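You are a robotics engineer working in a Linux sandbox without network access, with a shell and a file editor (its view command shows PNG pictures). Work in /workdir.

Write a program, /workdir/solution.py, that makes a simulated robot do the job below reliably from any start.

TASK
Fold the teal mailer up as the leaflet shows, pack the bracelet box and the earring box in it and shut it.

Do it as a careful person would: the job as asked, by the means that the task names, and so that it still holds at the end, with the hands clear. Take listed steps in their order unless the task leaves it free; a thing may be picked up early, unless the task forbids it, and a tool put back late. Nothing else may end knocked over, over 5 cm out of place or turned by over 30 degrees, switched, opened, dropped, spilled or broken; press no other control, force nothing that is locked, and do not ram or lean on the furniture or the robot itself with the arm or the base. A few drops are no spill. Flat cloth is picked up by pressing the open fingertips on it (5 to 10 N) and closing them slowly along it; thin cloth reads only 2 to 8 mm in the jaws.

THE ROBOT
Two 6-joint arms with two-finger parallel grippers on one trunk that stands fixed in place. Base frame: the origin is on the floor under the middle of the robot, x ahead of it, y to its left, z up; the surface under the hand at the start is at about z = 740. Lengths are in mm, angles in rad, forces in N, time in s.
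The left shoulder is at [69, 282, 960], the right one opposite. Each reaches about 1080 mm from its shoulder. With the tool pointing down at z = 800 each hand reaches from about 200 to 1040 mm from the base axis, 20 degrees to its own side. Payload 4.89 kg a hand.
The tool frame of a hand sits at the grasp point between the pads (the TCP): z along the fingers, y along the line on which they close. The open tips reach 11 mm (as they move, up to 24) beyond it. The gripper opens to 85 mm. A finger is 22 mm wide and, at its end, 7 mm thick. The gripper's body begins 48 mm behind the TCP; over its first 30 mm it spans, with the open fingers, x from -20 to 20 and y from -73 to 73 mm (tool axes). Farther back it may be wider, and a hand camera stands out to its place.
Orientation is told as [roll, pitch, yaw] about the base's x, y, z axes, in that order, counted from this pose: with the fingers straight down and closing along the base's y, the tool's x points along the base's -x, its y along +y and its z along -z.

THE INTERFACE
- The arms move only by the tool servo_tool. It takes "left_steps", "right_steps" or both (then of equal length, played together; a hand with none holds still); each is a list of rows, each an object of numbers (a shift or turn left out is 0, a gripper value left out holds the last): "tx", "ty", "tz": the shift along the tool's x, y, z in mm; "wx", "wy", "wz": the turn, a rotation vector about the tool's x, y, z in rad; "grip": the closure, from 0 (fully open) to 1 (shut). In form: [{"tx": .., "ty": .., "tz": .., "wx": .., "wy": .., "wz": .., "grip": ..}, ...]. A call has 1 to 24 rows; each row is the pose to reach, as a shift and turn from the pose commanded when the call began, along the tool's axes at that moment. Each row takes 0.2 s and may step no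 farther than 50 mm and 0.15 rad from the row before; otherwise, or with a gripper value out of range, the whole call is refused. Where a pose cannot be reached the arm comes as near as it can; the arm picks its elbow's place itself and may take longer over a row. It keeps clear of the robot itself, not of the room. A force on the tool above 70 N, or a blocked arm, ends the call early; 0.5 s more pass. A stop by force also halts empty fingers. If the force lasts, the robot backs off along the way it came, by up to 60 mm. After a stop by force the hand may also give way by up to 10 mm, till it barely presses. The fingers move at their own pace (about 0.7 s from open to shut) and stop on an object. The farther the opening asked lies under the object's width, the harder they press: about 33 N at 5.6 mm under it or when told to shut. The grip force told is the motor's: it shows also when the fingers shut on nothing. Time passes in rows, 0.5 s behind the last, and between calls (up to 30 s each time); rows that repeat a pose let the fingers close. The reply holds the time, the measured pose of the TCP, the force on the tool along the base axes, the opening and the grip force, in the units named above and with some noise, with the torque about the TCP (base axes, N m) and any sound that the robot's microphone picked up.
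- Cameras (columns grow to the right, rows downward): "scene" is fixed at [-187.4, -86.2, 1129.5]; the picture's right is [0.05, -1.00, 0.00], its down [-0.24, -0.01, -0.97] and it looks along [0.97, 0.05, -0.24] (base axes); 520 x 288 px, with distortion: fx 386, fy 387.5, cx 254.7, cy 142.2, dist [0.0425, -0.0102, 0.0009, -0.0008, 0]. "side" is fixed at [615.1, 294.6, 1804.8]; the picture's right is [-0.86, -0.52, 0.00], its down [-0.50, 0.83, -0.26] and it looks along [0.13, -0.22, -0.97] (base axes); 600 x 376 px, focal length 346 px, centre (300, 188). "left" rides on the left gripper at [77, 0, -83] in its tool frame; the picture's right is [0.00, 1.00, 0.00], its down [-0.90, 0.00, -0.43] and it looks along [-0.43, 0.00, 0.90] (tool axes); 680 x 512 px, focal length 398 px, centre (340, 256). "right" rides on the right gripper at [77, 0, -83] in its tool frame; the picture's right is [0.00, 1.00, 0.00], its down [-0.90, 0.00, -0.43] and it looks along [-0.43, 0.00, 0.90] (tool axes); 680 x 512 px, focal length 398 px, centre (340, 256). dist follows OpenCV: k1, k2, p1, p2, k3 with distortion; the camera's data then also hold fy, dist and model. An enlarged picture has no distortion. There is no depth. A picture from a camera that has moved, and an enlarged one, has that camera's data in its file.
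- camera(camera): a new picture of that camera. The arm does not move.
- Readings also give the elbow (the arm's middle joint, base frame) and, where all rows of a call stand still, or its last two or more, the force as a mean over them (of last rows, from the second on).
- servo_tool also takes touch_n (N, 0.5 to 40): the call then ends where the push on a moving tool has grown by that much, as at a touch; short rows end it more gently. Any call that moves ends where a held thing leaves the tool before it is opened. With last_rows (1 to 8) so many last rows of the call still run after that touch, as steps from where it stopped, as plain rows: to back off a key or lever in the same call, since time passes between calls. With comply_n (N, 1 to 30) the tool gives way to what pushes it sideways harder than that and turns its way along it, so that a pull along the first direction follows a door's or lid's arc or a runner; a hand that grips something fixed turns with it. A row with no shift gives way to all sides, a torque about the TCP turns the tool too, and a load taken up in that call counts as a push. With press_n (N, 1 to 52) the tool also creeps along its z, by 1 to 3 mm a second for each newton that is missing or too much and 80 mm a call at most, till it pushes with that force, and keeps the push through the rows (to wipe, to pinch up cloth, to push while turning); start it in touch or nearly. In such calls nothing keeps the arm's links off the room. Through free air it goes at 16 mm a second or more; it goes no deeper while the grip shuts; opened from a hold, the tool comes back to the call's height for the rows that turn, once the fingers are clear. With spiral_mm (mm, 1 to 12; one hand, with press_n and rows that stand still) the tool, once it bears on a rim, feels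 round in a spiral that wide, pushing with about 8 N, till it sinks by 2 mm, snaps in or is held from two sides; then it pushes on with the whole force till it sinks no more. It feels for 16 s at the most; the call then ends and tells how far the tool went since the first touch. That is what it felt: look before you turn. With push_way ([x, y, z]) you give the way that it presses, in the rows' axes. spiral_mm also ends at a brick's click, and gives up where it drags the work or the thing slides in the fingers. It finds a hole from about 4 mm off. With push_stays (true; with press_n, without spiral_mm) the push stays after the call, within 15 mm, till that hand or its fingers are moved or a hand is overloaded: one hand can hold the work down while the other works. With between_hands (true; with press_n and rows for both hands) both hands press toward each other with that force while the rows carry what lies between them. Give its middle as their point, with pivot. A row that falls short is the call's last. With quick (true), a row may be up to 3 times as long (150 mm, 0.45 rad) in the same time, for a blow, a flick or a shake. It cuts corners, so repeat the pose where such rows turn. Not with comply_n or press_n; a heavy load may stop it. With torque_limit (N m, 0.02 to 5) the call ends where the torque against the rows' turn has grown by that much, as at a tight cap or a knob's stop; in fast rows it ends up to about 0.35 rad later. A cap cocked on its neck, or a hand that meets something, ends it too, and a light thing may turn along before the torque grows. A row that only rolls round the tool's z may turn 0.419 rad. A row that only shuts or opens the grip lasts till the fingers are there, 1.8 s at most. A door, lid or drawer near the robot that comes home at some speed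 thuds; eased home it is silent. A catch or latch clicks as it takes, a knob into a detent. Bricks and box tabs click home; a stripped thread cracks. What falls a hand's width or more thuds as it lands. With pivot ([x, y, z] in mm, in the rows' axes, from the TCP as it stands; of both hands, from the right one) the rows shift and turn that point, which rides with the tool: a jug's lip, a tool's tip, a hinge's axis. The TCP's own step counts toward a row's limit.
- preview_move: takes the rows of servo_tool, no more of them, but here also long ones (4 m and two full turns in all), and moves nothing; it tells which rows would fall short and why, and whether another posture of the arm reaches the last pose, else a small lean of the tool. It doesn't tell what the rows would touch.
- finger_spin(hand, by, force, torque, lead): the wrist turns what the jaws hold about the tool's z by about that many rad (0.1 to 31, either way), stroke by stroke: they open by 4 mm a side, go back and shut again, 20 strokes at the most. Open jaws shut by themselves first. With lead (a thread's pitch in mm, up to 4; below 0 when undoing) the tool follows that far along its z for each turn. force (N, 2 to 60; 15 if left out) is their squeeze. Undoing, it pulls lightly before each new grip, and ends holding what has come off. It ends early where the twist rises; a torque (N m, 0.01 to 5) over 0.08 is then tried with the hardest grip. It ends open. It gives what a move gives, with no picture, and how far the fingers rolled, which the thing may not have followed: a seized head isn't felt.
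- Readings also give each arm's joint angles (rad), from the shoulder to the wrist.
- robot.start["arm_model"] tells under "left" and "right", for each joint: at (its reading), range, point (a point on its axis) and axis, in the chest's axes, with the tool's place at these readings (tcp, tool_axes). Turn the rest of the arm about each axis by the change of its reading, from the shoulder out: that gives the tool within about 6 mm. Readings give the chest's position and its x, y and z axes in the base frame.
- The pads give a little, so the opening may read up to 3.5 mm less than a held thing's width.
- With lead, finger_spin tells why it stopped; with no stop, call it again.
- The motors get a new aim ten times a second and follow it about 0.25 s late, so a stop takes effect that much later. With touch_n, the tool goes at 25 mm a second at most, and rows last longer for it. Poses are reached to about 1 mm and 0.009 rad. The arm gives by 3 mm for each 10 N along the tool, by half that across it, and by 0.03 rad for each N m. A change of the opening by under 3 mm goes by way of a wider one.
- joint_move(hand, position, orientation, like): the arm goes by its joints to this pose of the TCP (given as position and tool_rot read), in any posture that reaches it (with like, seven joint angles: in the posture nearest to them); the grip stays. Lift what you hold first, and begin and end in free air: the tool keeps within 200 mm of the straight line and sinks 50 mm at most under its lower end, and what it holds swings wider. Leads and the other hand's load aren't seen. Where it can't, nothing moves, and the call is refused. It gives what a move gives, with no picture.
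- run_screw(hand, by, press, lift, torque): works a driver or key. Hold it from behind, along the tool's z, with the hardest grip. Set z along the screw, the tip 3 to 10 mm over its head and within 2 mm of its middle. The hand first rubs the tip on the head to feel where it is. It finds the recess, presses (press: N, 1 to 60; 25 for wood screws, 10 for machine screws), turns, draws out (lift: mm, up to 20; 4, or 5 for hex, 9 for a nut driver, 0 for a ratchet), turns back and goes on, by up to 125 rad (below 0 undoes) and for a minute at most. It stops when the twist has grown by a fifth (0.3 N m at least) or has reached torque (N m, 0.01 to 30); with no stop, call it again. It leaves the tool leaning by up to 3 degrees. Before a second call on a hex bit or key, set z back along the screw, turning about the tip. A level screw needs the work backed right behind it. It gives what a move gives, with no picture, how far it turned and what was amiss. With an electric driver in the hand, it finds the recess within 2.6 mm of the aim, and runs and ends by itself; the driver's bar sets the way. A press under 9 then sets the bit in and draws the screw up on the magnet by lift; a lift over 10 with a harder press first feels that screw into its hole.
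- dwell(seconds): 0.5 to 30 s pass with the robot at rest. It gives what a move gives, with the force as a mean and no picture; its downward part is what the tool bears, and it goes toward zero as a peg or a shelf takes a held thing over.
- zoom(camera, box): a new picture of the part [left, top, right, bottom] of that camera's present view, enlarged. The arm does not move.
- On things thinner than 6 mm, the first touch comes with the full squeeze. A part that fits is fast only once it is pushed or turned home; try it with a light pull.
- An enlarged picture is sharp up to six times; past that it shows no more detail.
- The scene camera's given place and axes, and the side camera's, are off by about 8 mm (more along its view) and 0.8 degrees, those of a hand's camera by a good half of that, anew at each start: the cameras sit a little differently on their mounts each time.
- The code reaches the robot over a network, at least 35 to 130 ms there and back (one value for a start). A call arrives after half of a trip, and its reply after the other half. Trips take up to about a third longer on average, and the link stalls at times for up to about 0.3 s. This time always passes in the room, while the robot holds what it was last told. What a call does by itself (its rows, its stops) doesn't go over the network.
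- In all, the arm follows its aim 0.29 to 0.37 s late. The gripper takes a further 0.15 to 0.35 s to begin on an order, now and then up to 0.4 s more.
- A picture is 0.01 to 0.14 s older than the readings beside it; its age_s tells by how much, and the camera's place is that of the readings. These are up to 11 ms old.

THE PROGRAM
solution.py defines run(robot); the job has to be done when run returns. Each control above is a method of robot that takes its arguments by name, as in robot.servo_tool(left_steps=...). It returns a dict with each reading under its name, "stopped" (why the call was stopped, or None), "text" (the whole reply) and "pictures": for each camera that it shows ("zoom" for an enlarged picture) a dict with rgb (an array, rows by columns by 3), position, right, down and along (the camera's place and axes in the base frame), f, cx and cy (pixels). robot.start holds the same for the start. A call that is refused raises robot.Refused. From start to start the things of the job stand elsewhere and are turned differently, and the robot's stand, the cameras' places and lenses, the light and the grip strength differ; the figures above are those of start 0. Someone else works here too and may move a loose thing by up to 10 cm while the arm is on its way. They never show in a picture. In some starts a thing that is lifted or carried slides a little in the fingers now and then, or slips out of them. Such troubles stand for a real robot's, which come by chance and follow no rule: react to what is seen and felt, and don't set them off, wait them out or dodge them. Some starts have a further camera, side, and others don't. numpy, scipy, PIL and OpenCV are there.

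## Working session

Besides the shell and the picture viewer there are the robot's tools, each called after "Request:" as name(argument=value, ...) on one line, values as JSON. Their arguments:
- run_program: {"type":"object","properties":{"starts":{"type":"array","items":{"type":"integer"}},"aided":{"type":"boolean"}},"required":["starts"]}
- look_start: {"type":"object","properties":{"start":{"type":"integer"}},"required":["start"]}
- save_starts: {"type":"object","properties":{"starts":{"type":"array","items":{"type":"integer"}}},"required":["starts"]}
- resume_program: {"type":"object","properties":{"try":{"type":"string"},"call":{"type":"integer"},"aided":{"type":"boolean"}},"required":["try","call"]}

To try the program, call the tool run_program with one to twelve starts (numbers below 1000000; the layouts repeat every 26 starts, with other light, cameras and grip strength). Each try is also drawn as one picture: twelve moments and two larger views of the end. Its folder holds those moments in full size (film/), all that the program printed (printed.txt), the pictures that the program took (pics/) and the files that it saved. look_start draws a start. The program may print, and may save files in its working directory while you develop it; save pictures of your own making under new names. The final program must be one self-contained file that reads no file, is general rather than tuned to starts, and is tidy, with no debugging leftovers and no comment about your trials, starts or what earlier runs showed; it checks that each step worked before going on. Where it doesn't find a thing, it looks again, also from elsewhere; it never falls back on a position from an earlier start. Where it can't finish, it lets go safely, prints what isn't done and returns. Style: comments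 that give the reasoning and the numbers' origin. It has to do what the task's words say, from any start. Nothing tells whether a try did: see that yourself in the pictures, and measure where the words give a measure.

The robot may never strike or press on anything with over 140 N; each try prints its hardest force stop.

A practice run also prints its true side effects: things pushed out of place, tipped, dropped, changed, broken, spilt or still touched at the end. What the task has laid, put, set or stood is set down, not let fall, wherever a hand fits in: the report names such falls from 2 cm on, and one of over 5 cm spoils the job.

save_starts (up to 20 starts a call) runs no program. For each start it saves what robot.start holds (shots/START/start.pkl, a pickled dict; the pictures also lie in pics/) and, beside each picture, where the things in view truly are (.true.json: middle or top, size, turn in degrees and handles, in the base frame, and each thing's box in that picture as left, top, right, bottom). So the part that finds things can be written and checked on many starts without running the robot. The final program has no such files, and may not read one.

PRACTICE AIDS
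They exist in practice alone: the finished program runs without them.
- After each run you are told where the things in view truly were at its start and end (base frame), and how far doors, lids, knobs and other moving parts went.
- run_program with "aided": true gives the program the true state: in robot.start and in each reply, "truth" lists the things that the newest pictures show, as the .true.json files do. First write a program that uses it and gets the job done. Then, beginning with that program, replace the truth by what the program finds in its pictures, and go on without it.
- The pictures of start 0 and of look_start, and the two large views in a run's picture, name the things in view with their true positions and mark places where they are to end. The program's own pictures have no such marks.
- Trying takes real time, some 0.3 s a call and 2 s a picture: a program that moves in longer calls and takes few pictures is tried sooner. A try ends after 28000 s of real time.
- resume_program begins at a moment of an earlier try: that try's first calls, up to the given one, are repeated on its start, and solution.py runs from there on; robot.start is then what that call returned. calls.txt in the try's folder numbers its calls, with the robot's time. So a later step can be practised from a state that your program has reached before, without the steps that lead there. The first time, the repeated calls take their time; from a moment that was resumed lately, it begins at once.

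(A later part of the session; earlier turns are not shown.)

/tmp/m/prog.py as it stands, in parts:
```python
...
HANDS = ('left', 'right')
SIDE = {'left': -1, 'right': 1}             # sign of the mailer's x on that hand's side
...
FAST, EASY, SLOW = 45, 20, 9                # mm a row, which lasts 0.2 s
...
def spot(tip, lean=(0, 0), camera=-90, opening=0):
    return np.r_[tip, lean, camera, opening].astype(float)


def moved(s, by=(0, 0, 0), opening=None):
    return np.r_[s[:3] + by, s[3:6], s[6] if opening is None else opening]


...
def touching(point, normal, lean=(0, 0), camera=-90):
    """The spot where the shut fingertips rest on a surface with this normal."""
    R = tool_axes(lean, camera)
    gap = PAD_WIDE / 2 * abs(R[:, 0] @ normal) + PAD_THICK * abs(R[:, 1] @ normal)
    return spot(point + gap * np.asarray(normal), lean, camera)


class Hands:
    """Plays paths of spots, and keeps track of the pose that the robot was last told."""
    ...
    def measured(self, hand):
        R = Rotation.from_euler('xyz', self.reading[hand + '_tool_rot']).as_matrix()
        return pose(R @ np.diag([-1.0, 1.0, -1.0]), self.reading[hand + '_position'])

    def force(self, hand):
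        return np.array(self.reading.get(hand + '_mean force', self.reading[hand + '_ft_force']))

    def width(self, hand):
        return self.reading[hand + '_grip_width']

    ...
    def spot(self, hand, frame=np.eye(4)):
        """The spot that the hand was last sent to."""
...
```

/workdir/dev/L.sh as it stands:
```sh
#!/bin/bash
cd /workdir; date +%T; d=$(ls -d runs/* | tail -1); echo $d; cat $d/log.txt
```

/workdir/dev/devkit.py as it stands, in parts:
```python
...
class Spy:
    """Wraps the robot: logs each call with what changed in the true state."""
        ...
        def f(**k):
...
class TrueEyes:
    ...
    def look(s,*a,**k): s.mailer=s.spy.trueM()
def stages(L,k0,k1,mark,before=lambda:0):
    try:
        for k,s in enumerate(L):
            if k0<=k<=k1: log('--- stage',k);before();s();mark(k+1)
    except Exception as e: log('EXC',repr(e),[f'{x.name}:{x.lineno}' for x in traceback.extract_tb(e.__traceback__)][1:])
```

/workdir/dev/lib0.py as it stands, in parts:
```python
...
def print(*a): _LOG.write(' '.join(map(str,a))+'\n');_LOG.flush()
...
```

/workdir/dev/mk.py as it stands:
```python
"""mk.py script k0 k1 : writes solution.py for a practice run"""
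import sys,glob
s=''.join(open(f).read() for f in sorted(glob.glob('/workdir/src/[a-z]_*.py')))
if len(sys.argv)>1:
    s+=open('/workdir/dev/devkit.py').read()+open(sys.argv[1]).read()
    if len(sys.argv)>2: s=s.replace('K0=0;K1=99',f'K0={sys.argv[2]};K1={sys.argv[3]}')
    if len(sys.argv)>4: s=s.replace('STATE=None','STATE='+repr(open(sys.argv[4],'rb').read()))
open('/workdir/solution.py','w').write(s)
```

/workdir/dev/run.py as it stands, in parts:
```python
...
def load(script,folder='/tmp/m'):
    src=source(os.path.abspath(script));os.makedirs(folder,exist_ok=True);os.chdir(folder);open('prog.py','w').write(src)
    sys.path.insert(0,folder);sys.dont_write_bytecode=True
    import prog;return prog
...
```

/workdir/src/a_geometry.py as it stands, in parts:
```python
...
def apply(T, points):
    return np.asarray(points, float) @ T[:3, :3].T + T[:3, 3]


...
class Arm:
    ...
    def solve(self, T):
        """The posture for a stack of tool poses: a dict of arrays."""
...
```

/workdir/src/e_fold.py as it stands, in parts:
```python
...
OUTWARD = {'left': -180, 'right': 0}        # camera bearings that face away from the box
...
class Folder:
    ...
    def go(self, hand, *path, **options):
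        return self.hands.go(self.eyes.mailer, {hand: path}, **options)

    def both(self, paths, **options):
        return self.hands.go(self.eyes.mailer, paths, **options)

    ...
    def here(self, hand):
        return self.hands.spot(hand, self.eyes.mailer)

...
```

```bash
cd /workdir; dev/L.sh
```

```text
14:37:27
runs/014_start11
--- stage 0
[2] s0 2.7s L(-130.0,-0.2,3.8)F(1,0,6) R(130.2,1.0,3.8)F(-1,-3,9) | 
[3] s0 4.7s L(-132.4,-17.1,3.7)F(-1,4,9) R(128.3,-12.8,4.0)F(1,3,7) | teal(600,-202,742,-89,0) 
[4] s0 5.7s L(-133.4,-19.3,29.8) R(128.4,-15.4,30.8) | 
[5] hold 9.1s L(-38.0,29.3,6.3)F(-4,-7,21) R(34.0,-143.1,9.1) | 
[6] hold 10.0s L(-37.8,29.6,6.2)F(-10,-13,41) | 
[7] lift_edge 12.0s R(33.9,-140.4,-0.2) | 
[8] lift_edge 13.3s R(31.2,-135.0,0.1)F(1,-5,3) | teal(602,-203,741,-88,0) 
[9] lift_edge 14.8s R(29.5,-128.8,20.1) | teal(605,-204,741,-88,0) 
[10] lift_edge 16.4s R(29.7,-108.2,32.8) | 
[11] lift_edge 17.9s R(30.6,-83.7,36.7) | 
[12] front_wall 19.6s R(32.7,-35.9,39.1) | 
[13] front_wall 23.5s R(33.0,-24.0,4.5)F(-0,-8,16) | 
[14] front_wall 25.6s R(31.9,-95.6,41.0) | 
--- stage 1
[15] hold 30.3s L(-34.7,199.1,8.1)F(-3,-4,15) R(26.0,316.1,8.2) | 
[16] hold 31.2s L(-33.6,198.4,8.0)F(-6,-11,32) | teal(608,-205,742,-88,0) 
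[17] hold 32.1s L(-34.2,198.5,7.8)F(-8,-14,39) | 
[18] lift_edge 33.2s R(24.7,311.8,2.7)F(1,1,4) | 
[19] lift_edge 34.5s R(24.3,306.7,2.4)F(1,3,6) | 
[20] lift_edge 36.0s R(23.9,291.8,16.5) | 
[21] lift_edge 37.6s R(24.4,263.8,21.7) | 
[22] lift_edge 39.1s R(24.0,234.1,16.7) | 
[23] back_wall 40.8s R(24.5,294.2,30.1) | 
[24] back_wall 45.2s R(21.7,263.2,26.8)w70.8 | 
[25] back_wall 47.4s R(22.7,240.0,26.6) | 
[26] hold 50.9s L(-150.8,-4.2,6.1)F(-2,-5,21) | 
[27] hold 51.8s L(-150.6,-4.0,5.7)F(-13,-11,42) | Lt=2 
[28] back_wall 56.5s R(22.8,-77.3,148.7) | 
[29] back_wall 59.5s L(-32.5,30.8,42.6) | teal(609,-207,742,-88,0) 
[30] back_wall 63.4s L(-32.9,29.7,6.8)F(-3,-5,19) | 
[31] hold 66.5s L(-154.1,-6.9,6.1)F(-6,-7,34) | Lt=0 
[32] hold 67.4s L(-154.1,-6.9,6.0)F(-8,-11,44) | 
[33] back_wall 69.3s R(20.6,69.9,207.5) | 
[34] back_wall 70.7s R(22.2,70.1,258.3)w40.0 | 
--- stage 2
[35] hold 75.3s L(-33.5,-17.0,6.4)F(-3,-1,17) R(200.2,78.6,119.8) | 
[36] hold 76.2s L(-33.5,-17.0,6.2)F(-8,-4,36) | 
[37] hold 77.1s L(-33.5,-17.0,6.1)F(-11,-8,46) | 
[38] ears 79.9s R(123.9,95.5,14.1) | 
[39] ears 84.6s R(59.2,37.3,17.1) | 
[40] ears 87.5s R(166.6,26.0,18.0) | 
[41] ears 89.6s R(118.7,-99.7,13.4) | teal(611,-208,741,-88,0) 
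[42] ears 94.3s R(59.3,-38.7,18.0) | 
[43] ears 96.2s R(167.2,-28.4,18.6) | 
--- stage 3
[44] s3 100.2s L(-205.5,-1.4,121.7) | 
[45] hold 104.7s R(30.2,-14.9,6.0)F(3,-8,35) | 
[46] hold 105.6s R(30.2,-14.9,5.9)F(6,-10,45) | 
[47] ears 108.6s L(-120.3,97.5,16.7) | 
[48] ears 113.3s L(-59.1,36.6,18.5) | 
[49] ears 115.3s L(-168.7,25.0,18.5) | 
[50] ears 117.4s L(-121.8,-97.5,15.5) | 
[51] ears 122.1s L(-59.7,-37.3,18.9) | 
[52] ears 124.0s L(-167.3,-27.0,18.2) | 
--- stage 4
[53] side_up 127.8s L(-243.2,-0.1,10.1) | 
[54] lift_edge 128.8s L(-241.6,0.5,0.1) | 
[55] lift_edge 130.2s L(-240.4,0.2,-0.2)F(-11,-1,1) | 
[56] lift_edge 131.7s L(-236.8,0.1,21.6)F(-12,-1,2) | Li=10 Lt=10 
[57] lift_edge 133.2s L(-224.1,0.8,40.6)F(-7,0,4) | Li=31 Lt=13 
[58] lift_edge 134.7s L(-202.0,0.1,49.5) | Li=56 
[59] side_up 139.2s L(-196.0,-0.1,14.0) | Li=38 Lt=5 Lo=5 
[60] side_up 141.4s L(-110.4,-0.1,98.2)F(-1,-1,1) | Li=42 Lt=7 Lo=70 
--- stage 5
[61] roll_over 143.1s L(-85.9,0.4,73.9)w38.2F(-0,1,3) | Lt=11 Li=54 Lo=95 
[62] roll_over 144.2s L(-83.5,0.3,62.2)w38.2F(1,2,3) | Lt=13 Li=76 
[63] roll_over 145.5s L(-80.1,-0.5,46.8)w38.2F(1,0,2) | Li=106 Lo=103 
[64] roll_over 147.1s L(-80.5,-1.1,28.4)w37.9 | Li=132 Lt=9 Lo=91 
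[65] roll_over 150.8s L(-95.2,-0.7,27.6)w6.7F(-4,-1,2) | Li=154 Lt=25 
[66] roll_over 153.1s L(-93.6,-0.8,27.6)w30.0F(0,0,2) | Li=141 Lo=81 Lt=15 
[67] roll_over 154.2s L(-93.1,-0.9,94.5)w29.6 | Li=89 Lt=11 Lo=53 
```

```bash
cd /workdir; cat >> dev/devkit.py <<'E'
_REC=[]
_call=Hands.call
def call(self,rows,options):
    known={h:h not in self.guessed for h in HANDS}
    try: return _call(self,rows,options)
    finally:
        if not hasattr(self.robot.r,'film'):
            _REC.extend((self.robot.r._n-1,h,self.told[h],self.measured(h),self.force(h),self.width(h)) for h in rows if known[h] and h not in self.guessed and not options)
            pickle.dump(_REC,open('rec.pkl','wb'))
Hands.call=call
E
cat > dev/t2.py <<'E'
MOCK=dict(start=11);K0=0;K1=99
def run(robot,k0=K0,k1=K1,mark=lambda k:0):
    spy=Spy(robot);H=Hands(spy);E=TrueEyes(spy);f=Folder(H,E)
    def mv(d,pace,**k): f.both({h:[moved(f.here(h),d)] for h in HANDS},pace=pace,**k)
    def s0():
        P={h:touching(np.array([SIDE[h]*130,0,3.]),Z,(SIDE[h]*10,0),OUTWARD[h]*.5-45) for h in HANDS}
        f.both({h:[moved(p,40*Z),(moved(p,-6*Z),EASY)] for h,p in P.items()})
        mv((0,-6,0),3);mv((0,-6,0),3);mv((0,-24,0),3);mv((0,-24,0),12)
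        mv((0,0,-6),3);mv((0,12,0),3);mv((0,24,0),3);mv((0,24,0),12);mv((0,-60,0),12);mv((-20,0,0),6)
        mv((0,0,30),20);E.look()
        f.both({h:[spot((SIDE[h]*130,0,10)),(spot((SIDE[h]*130,0,-3)),6)] for h in HANDS})
        mv((0,40,0),12);mv((0,-40,0),4);mv((20,0,0),6)
        f.go('left',moved(f.here('left'),-16*Z))
        for d in((8,0,0),(8,0,0),(-16,0,0),(-8,0,0),(0,0,-5),(24,0,0)): f.go('right',moved(f.here('right'),d),pace=4)
    stages([s0],k0,k1,mark,E.look)
E
python dev/mk.py dev/t2.py
```

```text
(no output)
```

Request:
run_program(starts=[11], aided=true)

```text
start 11: the program ran to its end; ended at 37 s after 23 calls; force stops 0; side effects: mailer right side is still touched; mailer left side is still touched; picture: runs/015_start11/film.png
truly, at the start (base frame, mm): teal mailer middle [645.0, -206.0, 741.0], turned -88.0 degrees; bracelet box middle [1041.0, -106.0, 753.0], turned -57.0 degrees; teal mailer inside top [649.0, -205.0, 743.0], turned -88.0 degrees; earring box middle [981.0, -14.0, 753.0], turned -147.0 degrees; teal mailer left inner wall middle [639.0, -7.0, 741.0], turned to 0.0 degrees (shut 90.0, open 0.0); teal mailer left wall top middle [640.0, -41.0, 741.0], turned to 0.0 degrees (shut 90.0, open 0.0); teal mailer right front ear middle [557.0, -331.0, 741.0], turned to -0.0 degrees (shut 90.0, open 0.0); teal mailer left front ear middle [550.0, -86.0, 741.0], turned to -0.0 degrees (shut 90.0, open 0.0); teal mailer left outer wall middle [641.0, -76.0, 741.0], turned to 0.0 degrees (shut 90.0, open 0.0); teal mailer right outer wall middle [649.0, -335.0, 741.0], turned to 0.0 degrees (shut 90.0, open 0.0); teal mailer right wall top middle [650.0, -370.0, 741.0], turned to 0.0 degrees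 (shut 90.0, open 0.0); teal mailer right inner wall middle [652.0, -405.0, 741.0], turned to 0.0 degrees (shut 90.0, open 0.0); teal mailer front wall middle [553.0, -208.0, 741.0], turned to 0.0 degrees (shut 90.0, open 0.0); teal mailer left back ear middle [733.0, -80.0, 741.0], turned to 0.0 degrees (shut 90.0, open 0.0); teal mailer right back ear middle [741.0, -325.0, 741.0], turned to 0.0 degrees (shut 90.0, open 0.0); teal mailer back wall middle [738.0, -203.0, 741.0], turned to -0.0 degrees (shut 90.0, open 0.0)
truly, at the end (base frame, mm): teal mailer middle [606.0, -208.0, 741.0], turned -89.0 degrees; bracelet box middle [1041.0, -106.0, 753.0], turned -57.0 degrees; teal mailer inside top [610.0, -208.0, 743.0], turned -89.0 degrees; earring box middle [981.0, -14.0, 753.0], turned -147.0 degrees; teal mailer left outer wall middle [603.0, -78.0, 741.0], turned to -0.1 degrees (shut 90.0, open 0.0); teal mailer right outer wall middle [610.0, -338.0, 741.0], turned to -0.1 degrees (shut 90.0, open 0.0); teal mailer right wall top middle [610.0, -373.0, 741.0], turned to 0.9 degrees (shut 90.0, open 0.0); teal mailer left wall top middle [603.0, -43.0, 741.0], turned to 1.0 degrees (shut 90.0, open 0.0); teal mailer right inner wall middle [611.0, -407.0, 742.0], turned to -0.0 degrees (shut 90.0, open 0.0); teal mailer left inner wall middle [602.0, -9.0, 742.0], turned to -0.0 degrees (shut 90.0, open 0.0); teal mailer left front ear middle [512.0, -88.0, 742.0], turned to 0.1 degrees (shut 90.0, open 0.0); teal mailer right front ear middle [518.0, -332.0, 742.0], turned to 0.2 degrees (shut 90.0, open 0.0); teal mailer left back ear middle [695.0, -83.0, 742.0], turned to 0.1 degrees (shut 90.0, open 0.0); teal mailer right back ear middle [701.0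, -328.0, 742.0], turned to 0.1 degrees (shut 90.0, open 0.0); teal mailer front wall middle [514.0, -210.0, 742.0], turned to 0.1 degrees (shut 90.0, open 0.0); teal mailer back wall middle [700.0, -206.0, 741.0], turned to 0.0 degrees (shut 90.0, open 0.0)
truly, parts that move: teal mailer left inner wall turns from 90 (shut) to 0 (open) degrees: 0 at the start, 0 to 0 on the way, -0 at the end; teal mailer left wall top turns from 90 (shut) to 0 (open) degrees: 0 at the start, 0 to 1 on the way, 1 at the end; teal mailer right front ear turns from 90 (shut) to 0 (open) degrees: -0 at the start, -0 to 0.2 on the way, 0.2 at the end; teal mailer left front ear turns from 90 (shut) to 0 (open) degrees: -0 at the start, -0 to 0.1 on the way, 0.1 at the end; teal mailer left outer wall turns from 90 (shut) to 0 (open) degrees: 0 at the start, -0.1 to 0 on the way, -0.1 at the end; teal mailer right outer wall turns from 90 (shut) to 0 (open) degrees: 0 at the start, -0.1 to 0 on the way, -0.1 at the end; teal mailer right wall top turns from 90 (shut) to 0 (open) degrees: 0 at the start, 0 to 1.3 on the way, 0.9 at the end; teal mailer right inner wall turns from 90 (shut) to 0 (open) degrees: 0 at the start, 0 to 0 on the way, -0 at the end
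```

```bash
cd /workdir; dev/L.sh
```

```text
14:40:36
runs/015_start11
--- stage 0
[2] s0 2.7s L(-130.2,-0.5,3.7)F(0,-2,8) R(129.8,1.0,3.7)F(-1,-3,13) | 
[3] mv 3.8s L(-130.4,-1.2,3.7)F(1,5,9) R(130.0,0.0,3.8)F(-1,4,11) | teal(643,-206,741,-88,0) 
[4] mv 5.0s L(-130.4,-1.7,3.7)F(0,4,8) R(130.6,-1.0,3.6)F(0,4,11) | teal(637,-206,741,-88,0) 
[5] mv 7.3s L(-130.6,-5.3,3.8)F(-1,4,9) R(130.2,-0.7,3.8)F(0,4,10) | teal(615,-207,741,-89,0) 
[6] mv 8.4s L(-130.0,-10.9,3.9)F(-2,2,8) R(129.4,-5.9,3.9)F(1,3,10) | teal(596,-208,742,-89,0) 
[7] mv 9.7s L(-130.0,-11.0,3.5)F(-4,0,20) R(129.5,-6.1,3.5)F(-3,2,25) | 
[8] mv 11.4s L(-129.9,-9.0,3.4)F(-4,-11,22) R(129.4,-7.2,3.4)F(2,-9,26) | teal(603,-208,741,-88,0) 
[9] mv 13.9s L(-130.8,-9.5,3.5)F(-1,-8,21) R(129.2,-6.2,3.2)F(2,-12,29) | teal(627,-208,741,-89,0) 
[10] mv 15.3s L(-130.5,-6.7,3.3)F(-3,-9,21) R(128.9,-5.3,3.3)F(4,-10,23) | teal(649,-207,741,-88,0) 
[11] mv 17.2s L(-131.6,-18.5,3.4)F(-0,6,19) R(129.0,-12.5,3.5)F(-1,9,22) | teal(606,-209,741,-89,0) 
[12] mv 18.7s L(-133.4,-16.7,3.5)F(8,-0,19) R(127.3,-14.9,3.3)F(10,1,24) | teal(602,-194,741,-88,0) 
[13] mv 19.8s L(-134.2,-17.8,22.8) R(125.1,-13.9,22.7) | teal(601,-192,742,-89,0) 
[14] s0 22.3s L(-129.7,-0.4,2.5)F(-1,-0,10) R(129.7,0.8,2.4)F(-0,-3,15) | 
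[15] mv 23.9s L(-130.0,6.3,2.5)F(-1,-5,14) R(129.4,3.7,2.1)F(2,-8,16) | teal(635,-192,741,-88,0) 
[16] mv 26.8s L(-131.4,-1.8,2.4)F(-1,5,9) R(127.9,-3.9,2.4)F(0,4,13) | teal(607,-193,741,-88,0) 
[17] mv 28.3s L(-126.9,-3.9,2.5)F(-5,-1,12) R(133.1,-3.3,2.4)F(-5,-1,14) | teal(606,-207,741,-89,0) 
[18] s0 29.2s L(-126.7,-3.8,2.1)F(-15,-8,45) | 
[19] s0 30.3s R(137.8,-3.6,2.5)F(-8,-0,12) | 
[20] s0 31.4s R(145.9,-3.8,2.4)F(-7,-1,13) | 
[21] s0 33.0s R(135.5,-3.7,2.8)F(5,1,9) | 
[22] s0 34.1s R(127.4,-3.8,2.8)F(7,-0,12) | 
[23] s0 35.2s R(127.2,-3.8,2.5)F(3,-3,22) | 
[24] s0 37.3s R(145.3,-2.4,2.4)F(-13,2,24) | 
```

```bash
cd /workdir; cat > dev/fitc.py <<'E'
import sys,glob,pickle;sys.path.insert(0,'src')
from a_geometry import *
from scipy.optimize import nnls
np.set_printoptions(precision=2,suppress=True,linewidth=200)
st=pickle.load(open('shots/11/start.pkl','rb'));A={h:Arm(st['arm_model'][h],np.array(st['chest position'])) for h in HANDS}
R=[r for f in glob.glob('runs/*/rec.pkl') for r in pickle.load(open(f,'rb'))]
M=[];b=[];free=[]
for n,h,T,Tm,F,w in R:
    d=apply(Tm,Z*24)-apply(T,Z*24)
    if np.linalg.norm(F)<1.5: free.append(d);continue
    s=A[h].solve(T);p=apply(T,Z*24);z=T[:3,2];P4=s['wrist']-100*s['link']
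    J=[np.cross(a,p-o)/1000 for a,o in((Z,A[h].base),(s['across'],A[h].base),(s['across'],s['elbow']),(s['across'],P4),(s['link'],s['wrist']))]
    M.append(np.array([F,z*(z@F)]+[j*(j@F) for j in J]).T);b.append(d)
x,r=nnls(np.vstack(M),np.hstack(b));print(x,r/np.sqrt(3*len(b)),len(b))
if len(sys.argv)>1:
  for m,d in zip(M,b): print(m[:,0],d,m@x-d)
print('free',np.mean(free,0),np.std(free,0),len(free))
E
python dev/fitc.py 1 | sed -n '1p;2~3p;$p'
```

```text
Traceback (most recent call last):
  File "/workdir/dev/fitc.py", line 14, in <module>
    x,r=nnls(np.vstack(M),np.hstack(b));print(x,r/np.sqrt(3*len(b)),len(b))
             ~~~~~~~~~^^^
ValueError: need at least one array to concatenate
```

```bash
cd /workdir && ls -la . src dev runs && cat src/a_geometry.py
```

```text
.:
total 64
drwxr-xr-x  8 agent agent  4096 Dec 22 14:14 .
drwxr-xr-x 22 root  root   4096 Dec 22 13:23 ..
drwxr-xr-x  2 agent agent  4096 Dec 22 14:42 dev
drwxr-xr-x  2 agent agent  4096 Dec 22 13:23 pics
drwxr-xr-x 15 agent agent  4096 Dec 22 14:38 runs
drwxr-xr-x 28 agent agent  4096 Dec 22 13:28 shots
-rw-r--r--  1 agent agent 28436 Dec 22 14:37 solution.py
drwxr-xr-x  2 agent agent  4096 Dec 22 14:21 src
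drwxr-xr-x  3 agent agent  4096 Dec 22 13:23 start0

dev:
total 15392
drwxr-xr-x 2 agent agent    4096 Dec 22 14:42 .
drwxr-xr-x 8 agent agent    4096 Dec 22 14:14 ..
-rwxr-xr-x 1 agent agent      88 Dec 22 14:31 L.sh
-rw-r--r-- 1 agent agent  224615 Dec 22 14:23 a.png
-rw-r--r-- 1 agent agent 1847768 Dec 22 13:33 blank.png
-rw-r--r-- 1 agent agent    3797 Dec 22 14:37 devkit.py
-rw-r--r-- 1 agent agent    1371 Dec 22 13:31 e1.py
-rw-r--r-- 1 agent agent     955 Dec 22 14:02 e2.py
-rw-r--r-- 1 agent agent     979 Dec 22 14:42 fitc.py
-rw-r--r-- 1 agent agent     801 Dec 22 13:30 geom.py
-rw-r--r-- 1 agent agent    4946 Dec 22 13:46 lib0.py
-rw-r--r-- 1 agent agent 1717387 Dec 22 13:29 m_scene0.png
-rw-r--r-- 1 agent agent 1717157 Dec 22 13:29 m_scene1.png
-rw-r--r-- 1 agent agent 1586189 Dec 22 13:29 m_scene2.png
-rw-r--r-- 1 agent agent 2901782 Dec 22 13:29 m_side0.png
-rw-r--r-- 1 agent agent 3039658 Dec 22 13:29 m_side1.png
-rw-r--r-- 1 agent agent 2603622 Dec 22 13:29 m_side2.png
-rw-r--r-- 1 agent agent     475 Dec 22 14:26 mk.py
-rw-r--r-- 1 agent agent   21996 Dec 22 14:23 mock.py
-rw-r--r-- 1 agent agent     610 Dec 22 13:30 mont.py
-rw-r--r-- 1 agent agent     862 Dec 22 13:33 rect.py
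-rw-r--r-- 1 agent agent    1218 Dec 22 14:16 run.py
-rw-r--r-- 1 agent agent     231 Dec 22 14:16 see.py
-rw-r--r-- 1 agent agent     875 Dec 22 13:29 summ.py
-rw-r--r-- 1 agent agent    1069 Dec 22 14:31 t1.py
-rw-r--r-- 1 agent agent     971 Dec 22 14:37 t2.py
-rw-r--r-- 1 agent agent     544 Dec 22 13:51 top.py

runs:
total 60
drwxr-xr-x 15 agent agent 4096 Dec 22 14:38 .
drwxr-xr-x  8 agent agent 4096 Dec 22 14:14 ..
drwxr-xr-x  4 agent agent 4096 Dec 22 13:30 003_start4
drwxr-xr-x  4 agent agent 4096 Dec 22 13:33 004_start11
drwxr-xr-x  4 agent agent 4096 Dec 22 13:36 005_start11
drwxr-xr-x  4 agent agent 4096 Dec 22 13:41 006_start11
drwxr-xr-x  4 agent agent 4096 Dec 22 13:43 007_start11
drwxr-xr-x  4 agent agent 4096 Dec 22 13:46 008_start11
drwxr-xr-x  4 agent agent 4096 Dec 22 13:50 009_start11
drwxr-xr-x  4 agent agent 4096 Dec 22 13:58 010_start11
drwxr-xr-x  4 agent agent 4096 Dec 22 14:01 011_start11
drwxr-xr-x  3 agent agent 4096 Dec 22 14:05 012_start11
drwxr-xr-x  4 agent agent 4096 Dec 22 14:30 013_start11
drwxr-xr-x  4 agent agent 4096 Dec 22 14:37 014_start11
drwxr-xr-x  4 agent agent 4096 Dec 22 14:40 015_start11

src:
total 32
drwxr-xr-x 2 agent agent 4096 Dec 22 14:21 .
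drwxr-xr-x 8 agent agent 4096 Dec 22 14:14 ..
-rw-r--r-- 1 agent agent 7661 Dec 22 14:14 a_geometry.py
-rw-r--r-- 1 agent agent 8080 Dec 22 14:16 b_motion.py
-rw-r--r-- 1 agent agent 7927 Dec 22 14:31 e_fold.py
import cv2
import numpy as np
from scipy import ndimage
from scipy.optimize import least_squares
from scipy.spatial.transform import Rotation

# ----------------------------------------------------------------------------
# Poses. Lengths are in mm and angles in degrees; a pose is a 4 x 4 matrix.
# ----------------------------------------------------------------------------
X, Y, Z = np.eye(3)
HANDS = ('left', 'right')
SIDE = {'left': -1, 'right': 1}             # sign of the mailer's x on that hand's side
OTHER = {'left': 'right', 'right': 'left'}


class Failed(Exception):
    """A step did not work; the text says which."""


def unit(v):
    v = np.asarray(v, float)
    return v / np.linalg.norm(v, axis=-1, keepdims=True)


def sin(degrees):
    return np.sin(np.radians(degrees))


def cos(degrees):
    return np.cos(np.radians(degrees))


def wrap(degrees, period=360):
    return (degrees + period / 2) % period - period / 2


def turn(axis, degrees):
    x, y, z = unit(axis)
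    K = np.array([[0, -z, y], [z, 0, -x], [-y, x, 0]])
    return np.eye(3) + sin(degrees) * K + (1 - cos(degrees)) * K @ K


def pose(R=np.eye(3), p=(0, 0, 0)):
    T = np.eye(4)
    T[:3, :3], T[:3, 3] = R, p
    return T


def inverse(T):
    return pose(T[:3, :3].T, -T[:3, :3].T @ T[:3, 3])


def apply(T, points):
    return np.asarray(points, float) @ T[:3, :3].T + T[:3, 3]


def shifted(T, by):
    return pose(T[:3, :3], T[:3, 3] + by)


def swing(point, axis, degrees):
    """The motion that turns about the line through a point."""
    R = turn(axis, degrees)
    return pose(R, point - R @ point)


def flat_pose(x, y, yaw, z=0.0):
    return pose(turn(Z, yaw), (x, y, z))


def yaw_of(T):
    return np.degrees(np.arctan2(T[1, 0], T[0, 0]))


def rotvec(R):
    return Rotation.from_matrix(R).as_rotvec()


def blend(A, B, part):
    """The pose that part of the way from A to B."""
    R = Rotation.from_rotvec(part * rotvec(A[:3, :3].T @ B[:3, :3])).as_matrix()
    return pose(A[:3, :3] @ R, A[:3, 3] + part * (B[:3, 3] - A[:3, 3]))


def steps(start, end, longest):
    """Even steps from start (left out) to end."""
    count = max(1, int(np.ceil(abs(end - start) / longest)))
    return np.linspace(start, end, count + 1)[1:]


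# ----------------------------------------------------------------------------
# The mailer. Its frame lies on the desk under the middle of its floor, with x
# to the right, y toward the lid and z up. The outlines are the die-cut's,
# measured on the flat blank. Creases lie in the middle of the 3 mm card; each
# is at 0 when flat and at 90 in the shut box.
# ----------------------------------------------------------------------------
CARD = 3.0
MID = CARD / 2
HALF_X, HALF_Y = 98.2, 61.5                 # creases round the floor
EAR_X, TOP_X, INNER_X, EDGE_X = 94.8, 161.2, 168.1, 228.0
FRONT_Y, LID_Y, TUCK_Y, END_Y = -124.0, 124.5, 244.1, 300.0
WING_X = 87.0
RIM = TOP_X - HALF_X + CARD                 # height of the finished side walls


def both_sides(right_half):
    return right_half + [(-x, y) for x, y in right_half[::-1]]


def die_cut():
    """name: (parent, point on the crease, axis that folds it inward, outline)."""
    panels = {
        'floor': (None, (0, 0), X, both_sides([(HALF_X, -HALF_Y), (HALF_X, HALF_Y)])),
        'front wall': ('floor', (0, -HALF_Y), -X, both_sides([(EAR_X, FRONT_Y), (EAR_X, -HALF_Y)])),
        'back wall': ('floor', (0, HALF_Y), X, both_sides([(EAR_X, HALF_Y), (EAR_X, LID_Y)])),
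        'lid': ('back wall', (0, LID_Y), X, both_sides([(WING_X, LID_Y), (WING_X, TUCK_Y)])),
        'tuck flap': ('lid', (0, TUCK_Y), X, both_sides(
            [(82, TUCK_Y), (82, 280), (79.3, 290), (72, 297.3), (62, END_Y)])),
    }
    ear = [(EAR_X, 65.2), (148, 65.2), (151.9, 69), (151.9, 105.6), (127.5, 120), (EAR_X, 122.5)]
    wing = [(WING_X, 127.2), (96.6, 129.3), (105.2, 133.8), (113.4, 140), (122, 149.6),
            (130.9, 162), (140.3, 177.8), (140.3, 218.7), (WING_X, 237.2)]
    for side, s in SIDE.items():
        for name, parent, outline in (
                ('front ear', 'front wall', [(x, -y) for x, y in ear[::-1]]),
                ('back ear', 'back wall', ear),
                ('lid wing', 'lid', wing),
                ('outer wall', 'floor',
                 [(HALF_X, -62.2), (TOP_X, -62.2), (TOP_X, 62.2), (HALF_X, 62.2)]),
                ('wall top', side + ' outer wall',
                 [(TOP_X, -58.7), (INNER_X, -58.7), (INNER_X, 58.7), (TOP_X, 58.7)]),
                ('inner wall', side + ' wall top',
                 [(INNER_X, -58.7), (EDGE_X, -55.7), (EDGE_X, 55.7), (INNER_X, 58.7)])):
            panels[f'{side} {name}'] = (parent, (s * outline[0][0], 0), -s * Y,
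                                        [(s * x, y) for x, y in outline[::s]])
    return {name: (parent, np.r_[point, MID], axis, np.array([(x, y, MID) for x, y in outline]))
            for name, (parent, point, axis, outline) in panels.items()}


PANELS = die_cut()


def fold(angles):
    """For each panel, the motion from its place in the flat blank to its folded place."""
    placed = {None: np.eye(4)}
    for name, (parent, point, axis, _) in PANELS.items():
        angle = angles.get(name, 0)
        placed[name] = placed[parent] @ swing(point, axis, angle) if angle else placed[parent]
    return placed


# ----------------------------------------------------------------------------
# The arms: a turning base, two links and three wrist joints. They keep the
# posture they start in (elbow up), so the joints follow in closed form.
# ----------------------------------------------------------------------------
class Arm:
    def __init__(self, model, chest):
        points, axes = np.array(model['point']) + chest, np.array(model['axis'])
        across = axes[1]

        def in_plane(v):
            return np.linalg.norm(v - across * (v @ across))

        self.base = points[0]
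        self.upper, self.fore = in_plane(points[3] - points[1]), in_plane(points[4] - points[3])
        self.knuckle = abs((points[6] - points[5]) @ axes[5])
        self.aside = (points[6] - points[0]) @ across
        self.tool = abs((np.array(model['tcp']) + chest - points[5]) @ axes[6])
        self.ranges = np.degrees(model['range'])

    def solve(self, T):
        """The posture for a stack of tool poses: a dict of arrays."""
        along = T[..., :3, 2]
        wrist = T[..., :3, 3] - self.tool * along
        d = wrist - self.base
        far = np.maximum(np.hypot(d[..., 0], d[..., 1]), abs(self.aside) + 1)
        heading = np.arctan2(d[..., 1], d[..., 0]) - np.arcsin(self.aside / far)
        out = np.stack([np.cos(heading), np.sin(heading), 0 * heading], -1)
        across = np.cross(Z, out)
        link = np.cross(along, across)
        upright = np.linalg.norm(link, axis=-1)        # 0 where two wrist axes fall in line
        link /= np.maximum(upright, 1e-6)[..., None]
        end = d - self.knuckle * link
        u, v = (end * out).sum(-1), end[..., 2]
        span = np.hypot(u, v)
        rise = np.arctan2(v, u) + np.arccos(np.clip(
            (span ** 2 + self.upper ** 2 - self.fore ** 2) / (2 * span * self.upper), -1, 1))
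        camera_side = -T[..., :3, 0]
        roll = np.arctan2((np.cross(link, camera_side) * along).sum(-1), (link * camera_side).sum(-1))
        return {'slack': self.upper + self.fore - span, 'span': span, 'far': far, 'upright': upright,
                'roll': np.degrees(roll), 'wrist': wrist, 'link': link, 'across': across,
                'elbow': self.base + self.upper * (np.cos(rise)[..., None] * out
                                                   + np.sin(rise)[..., None] * Z)}
```

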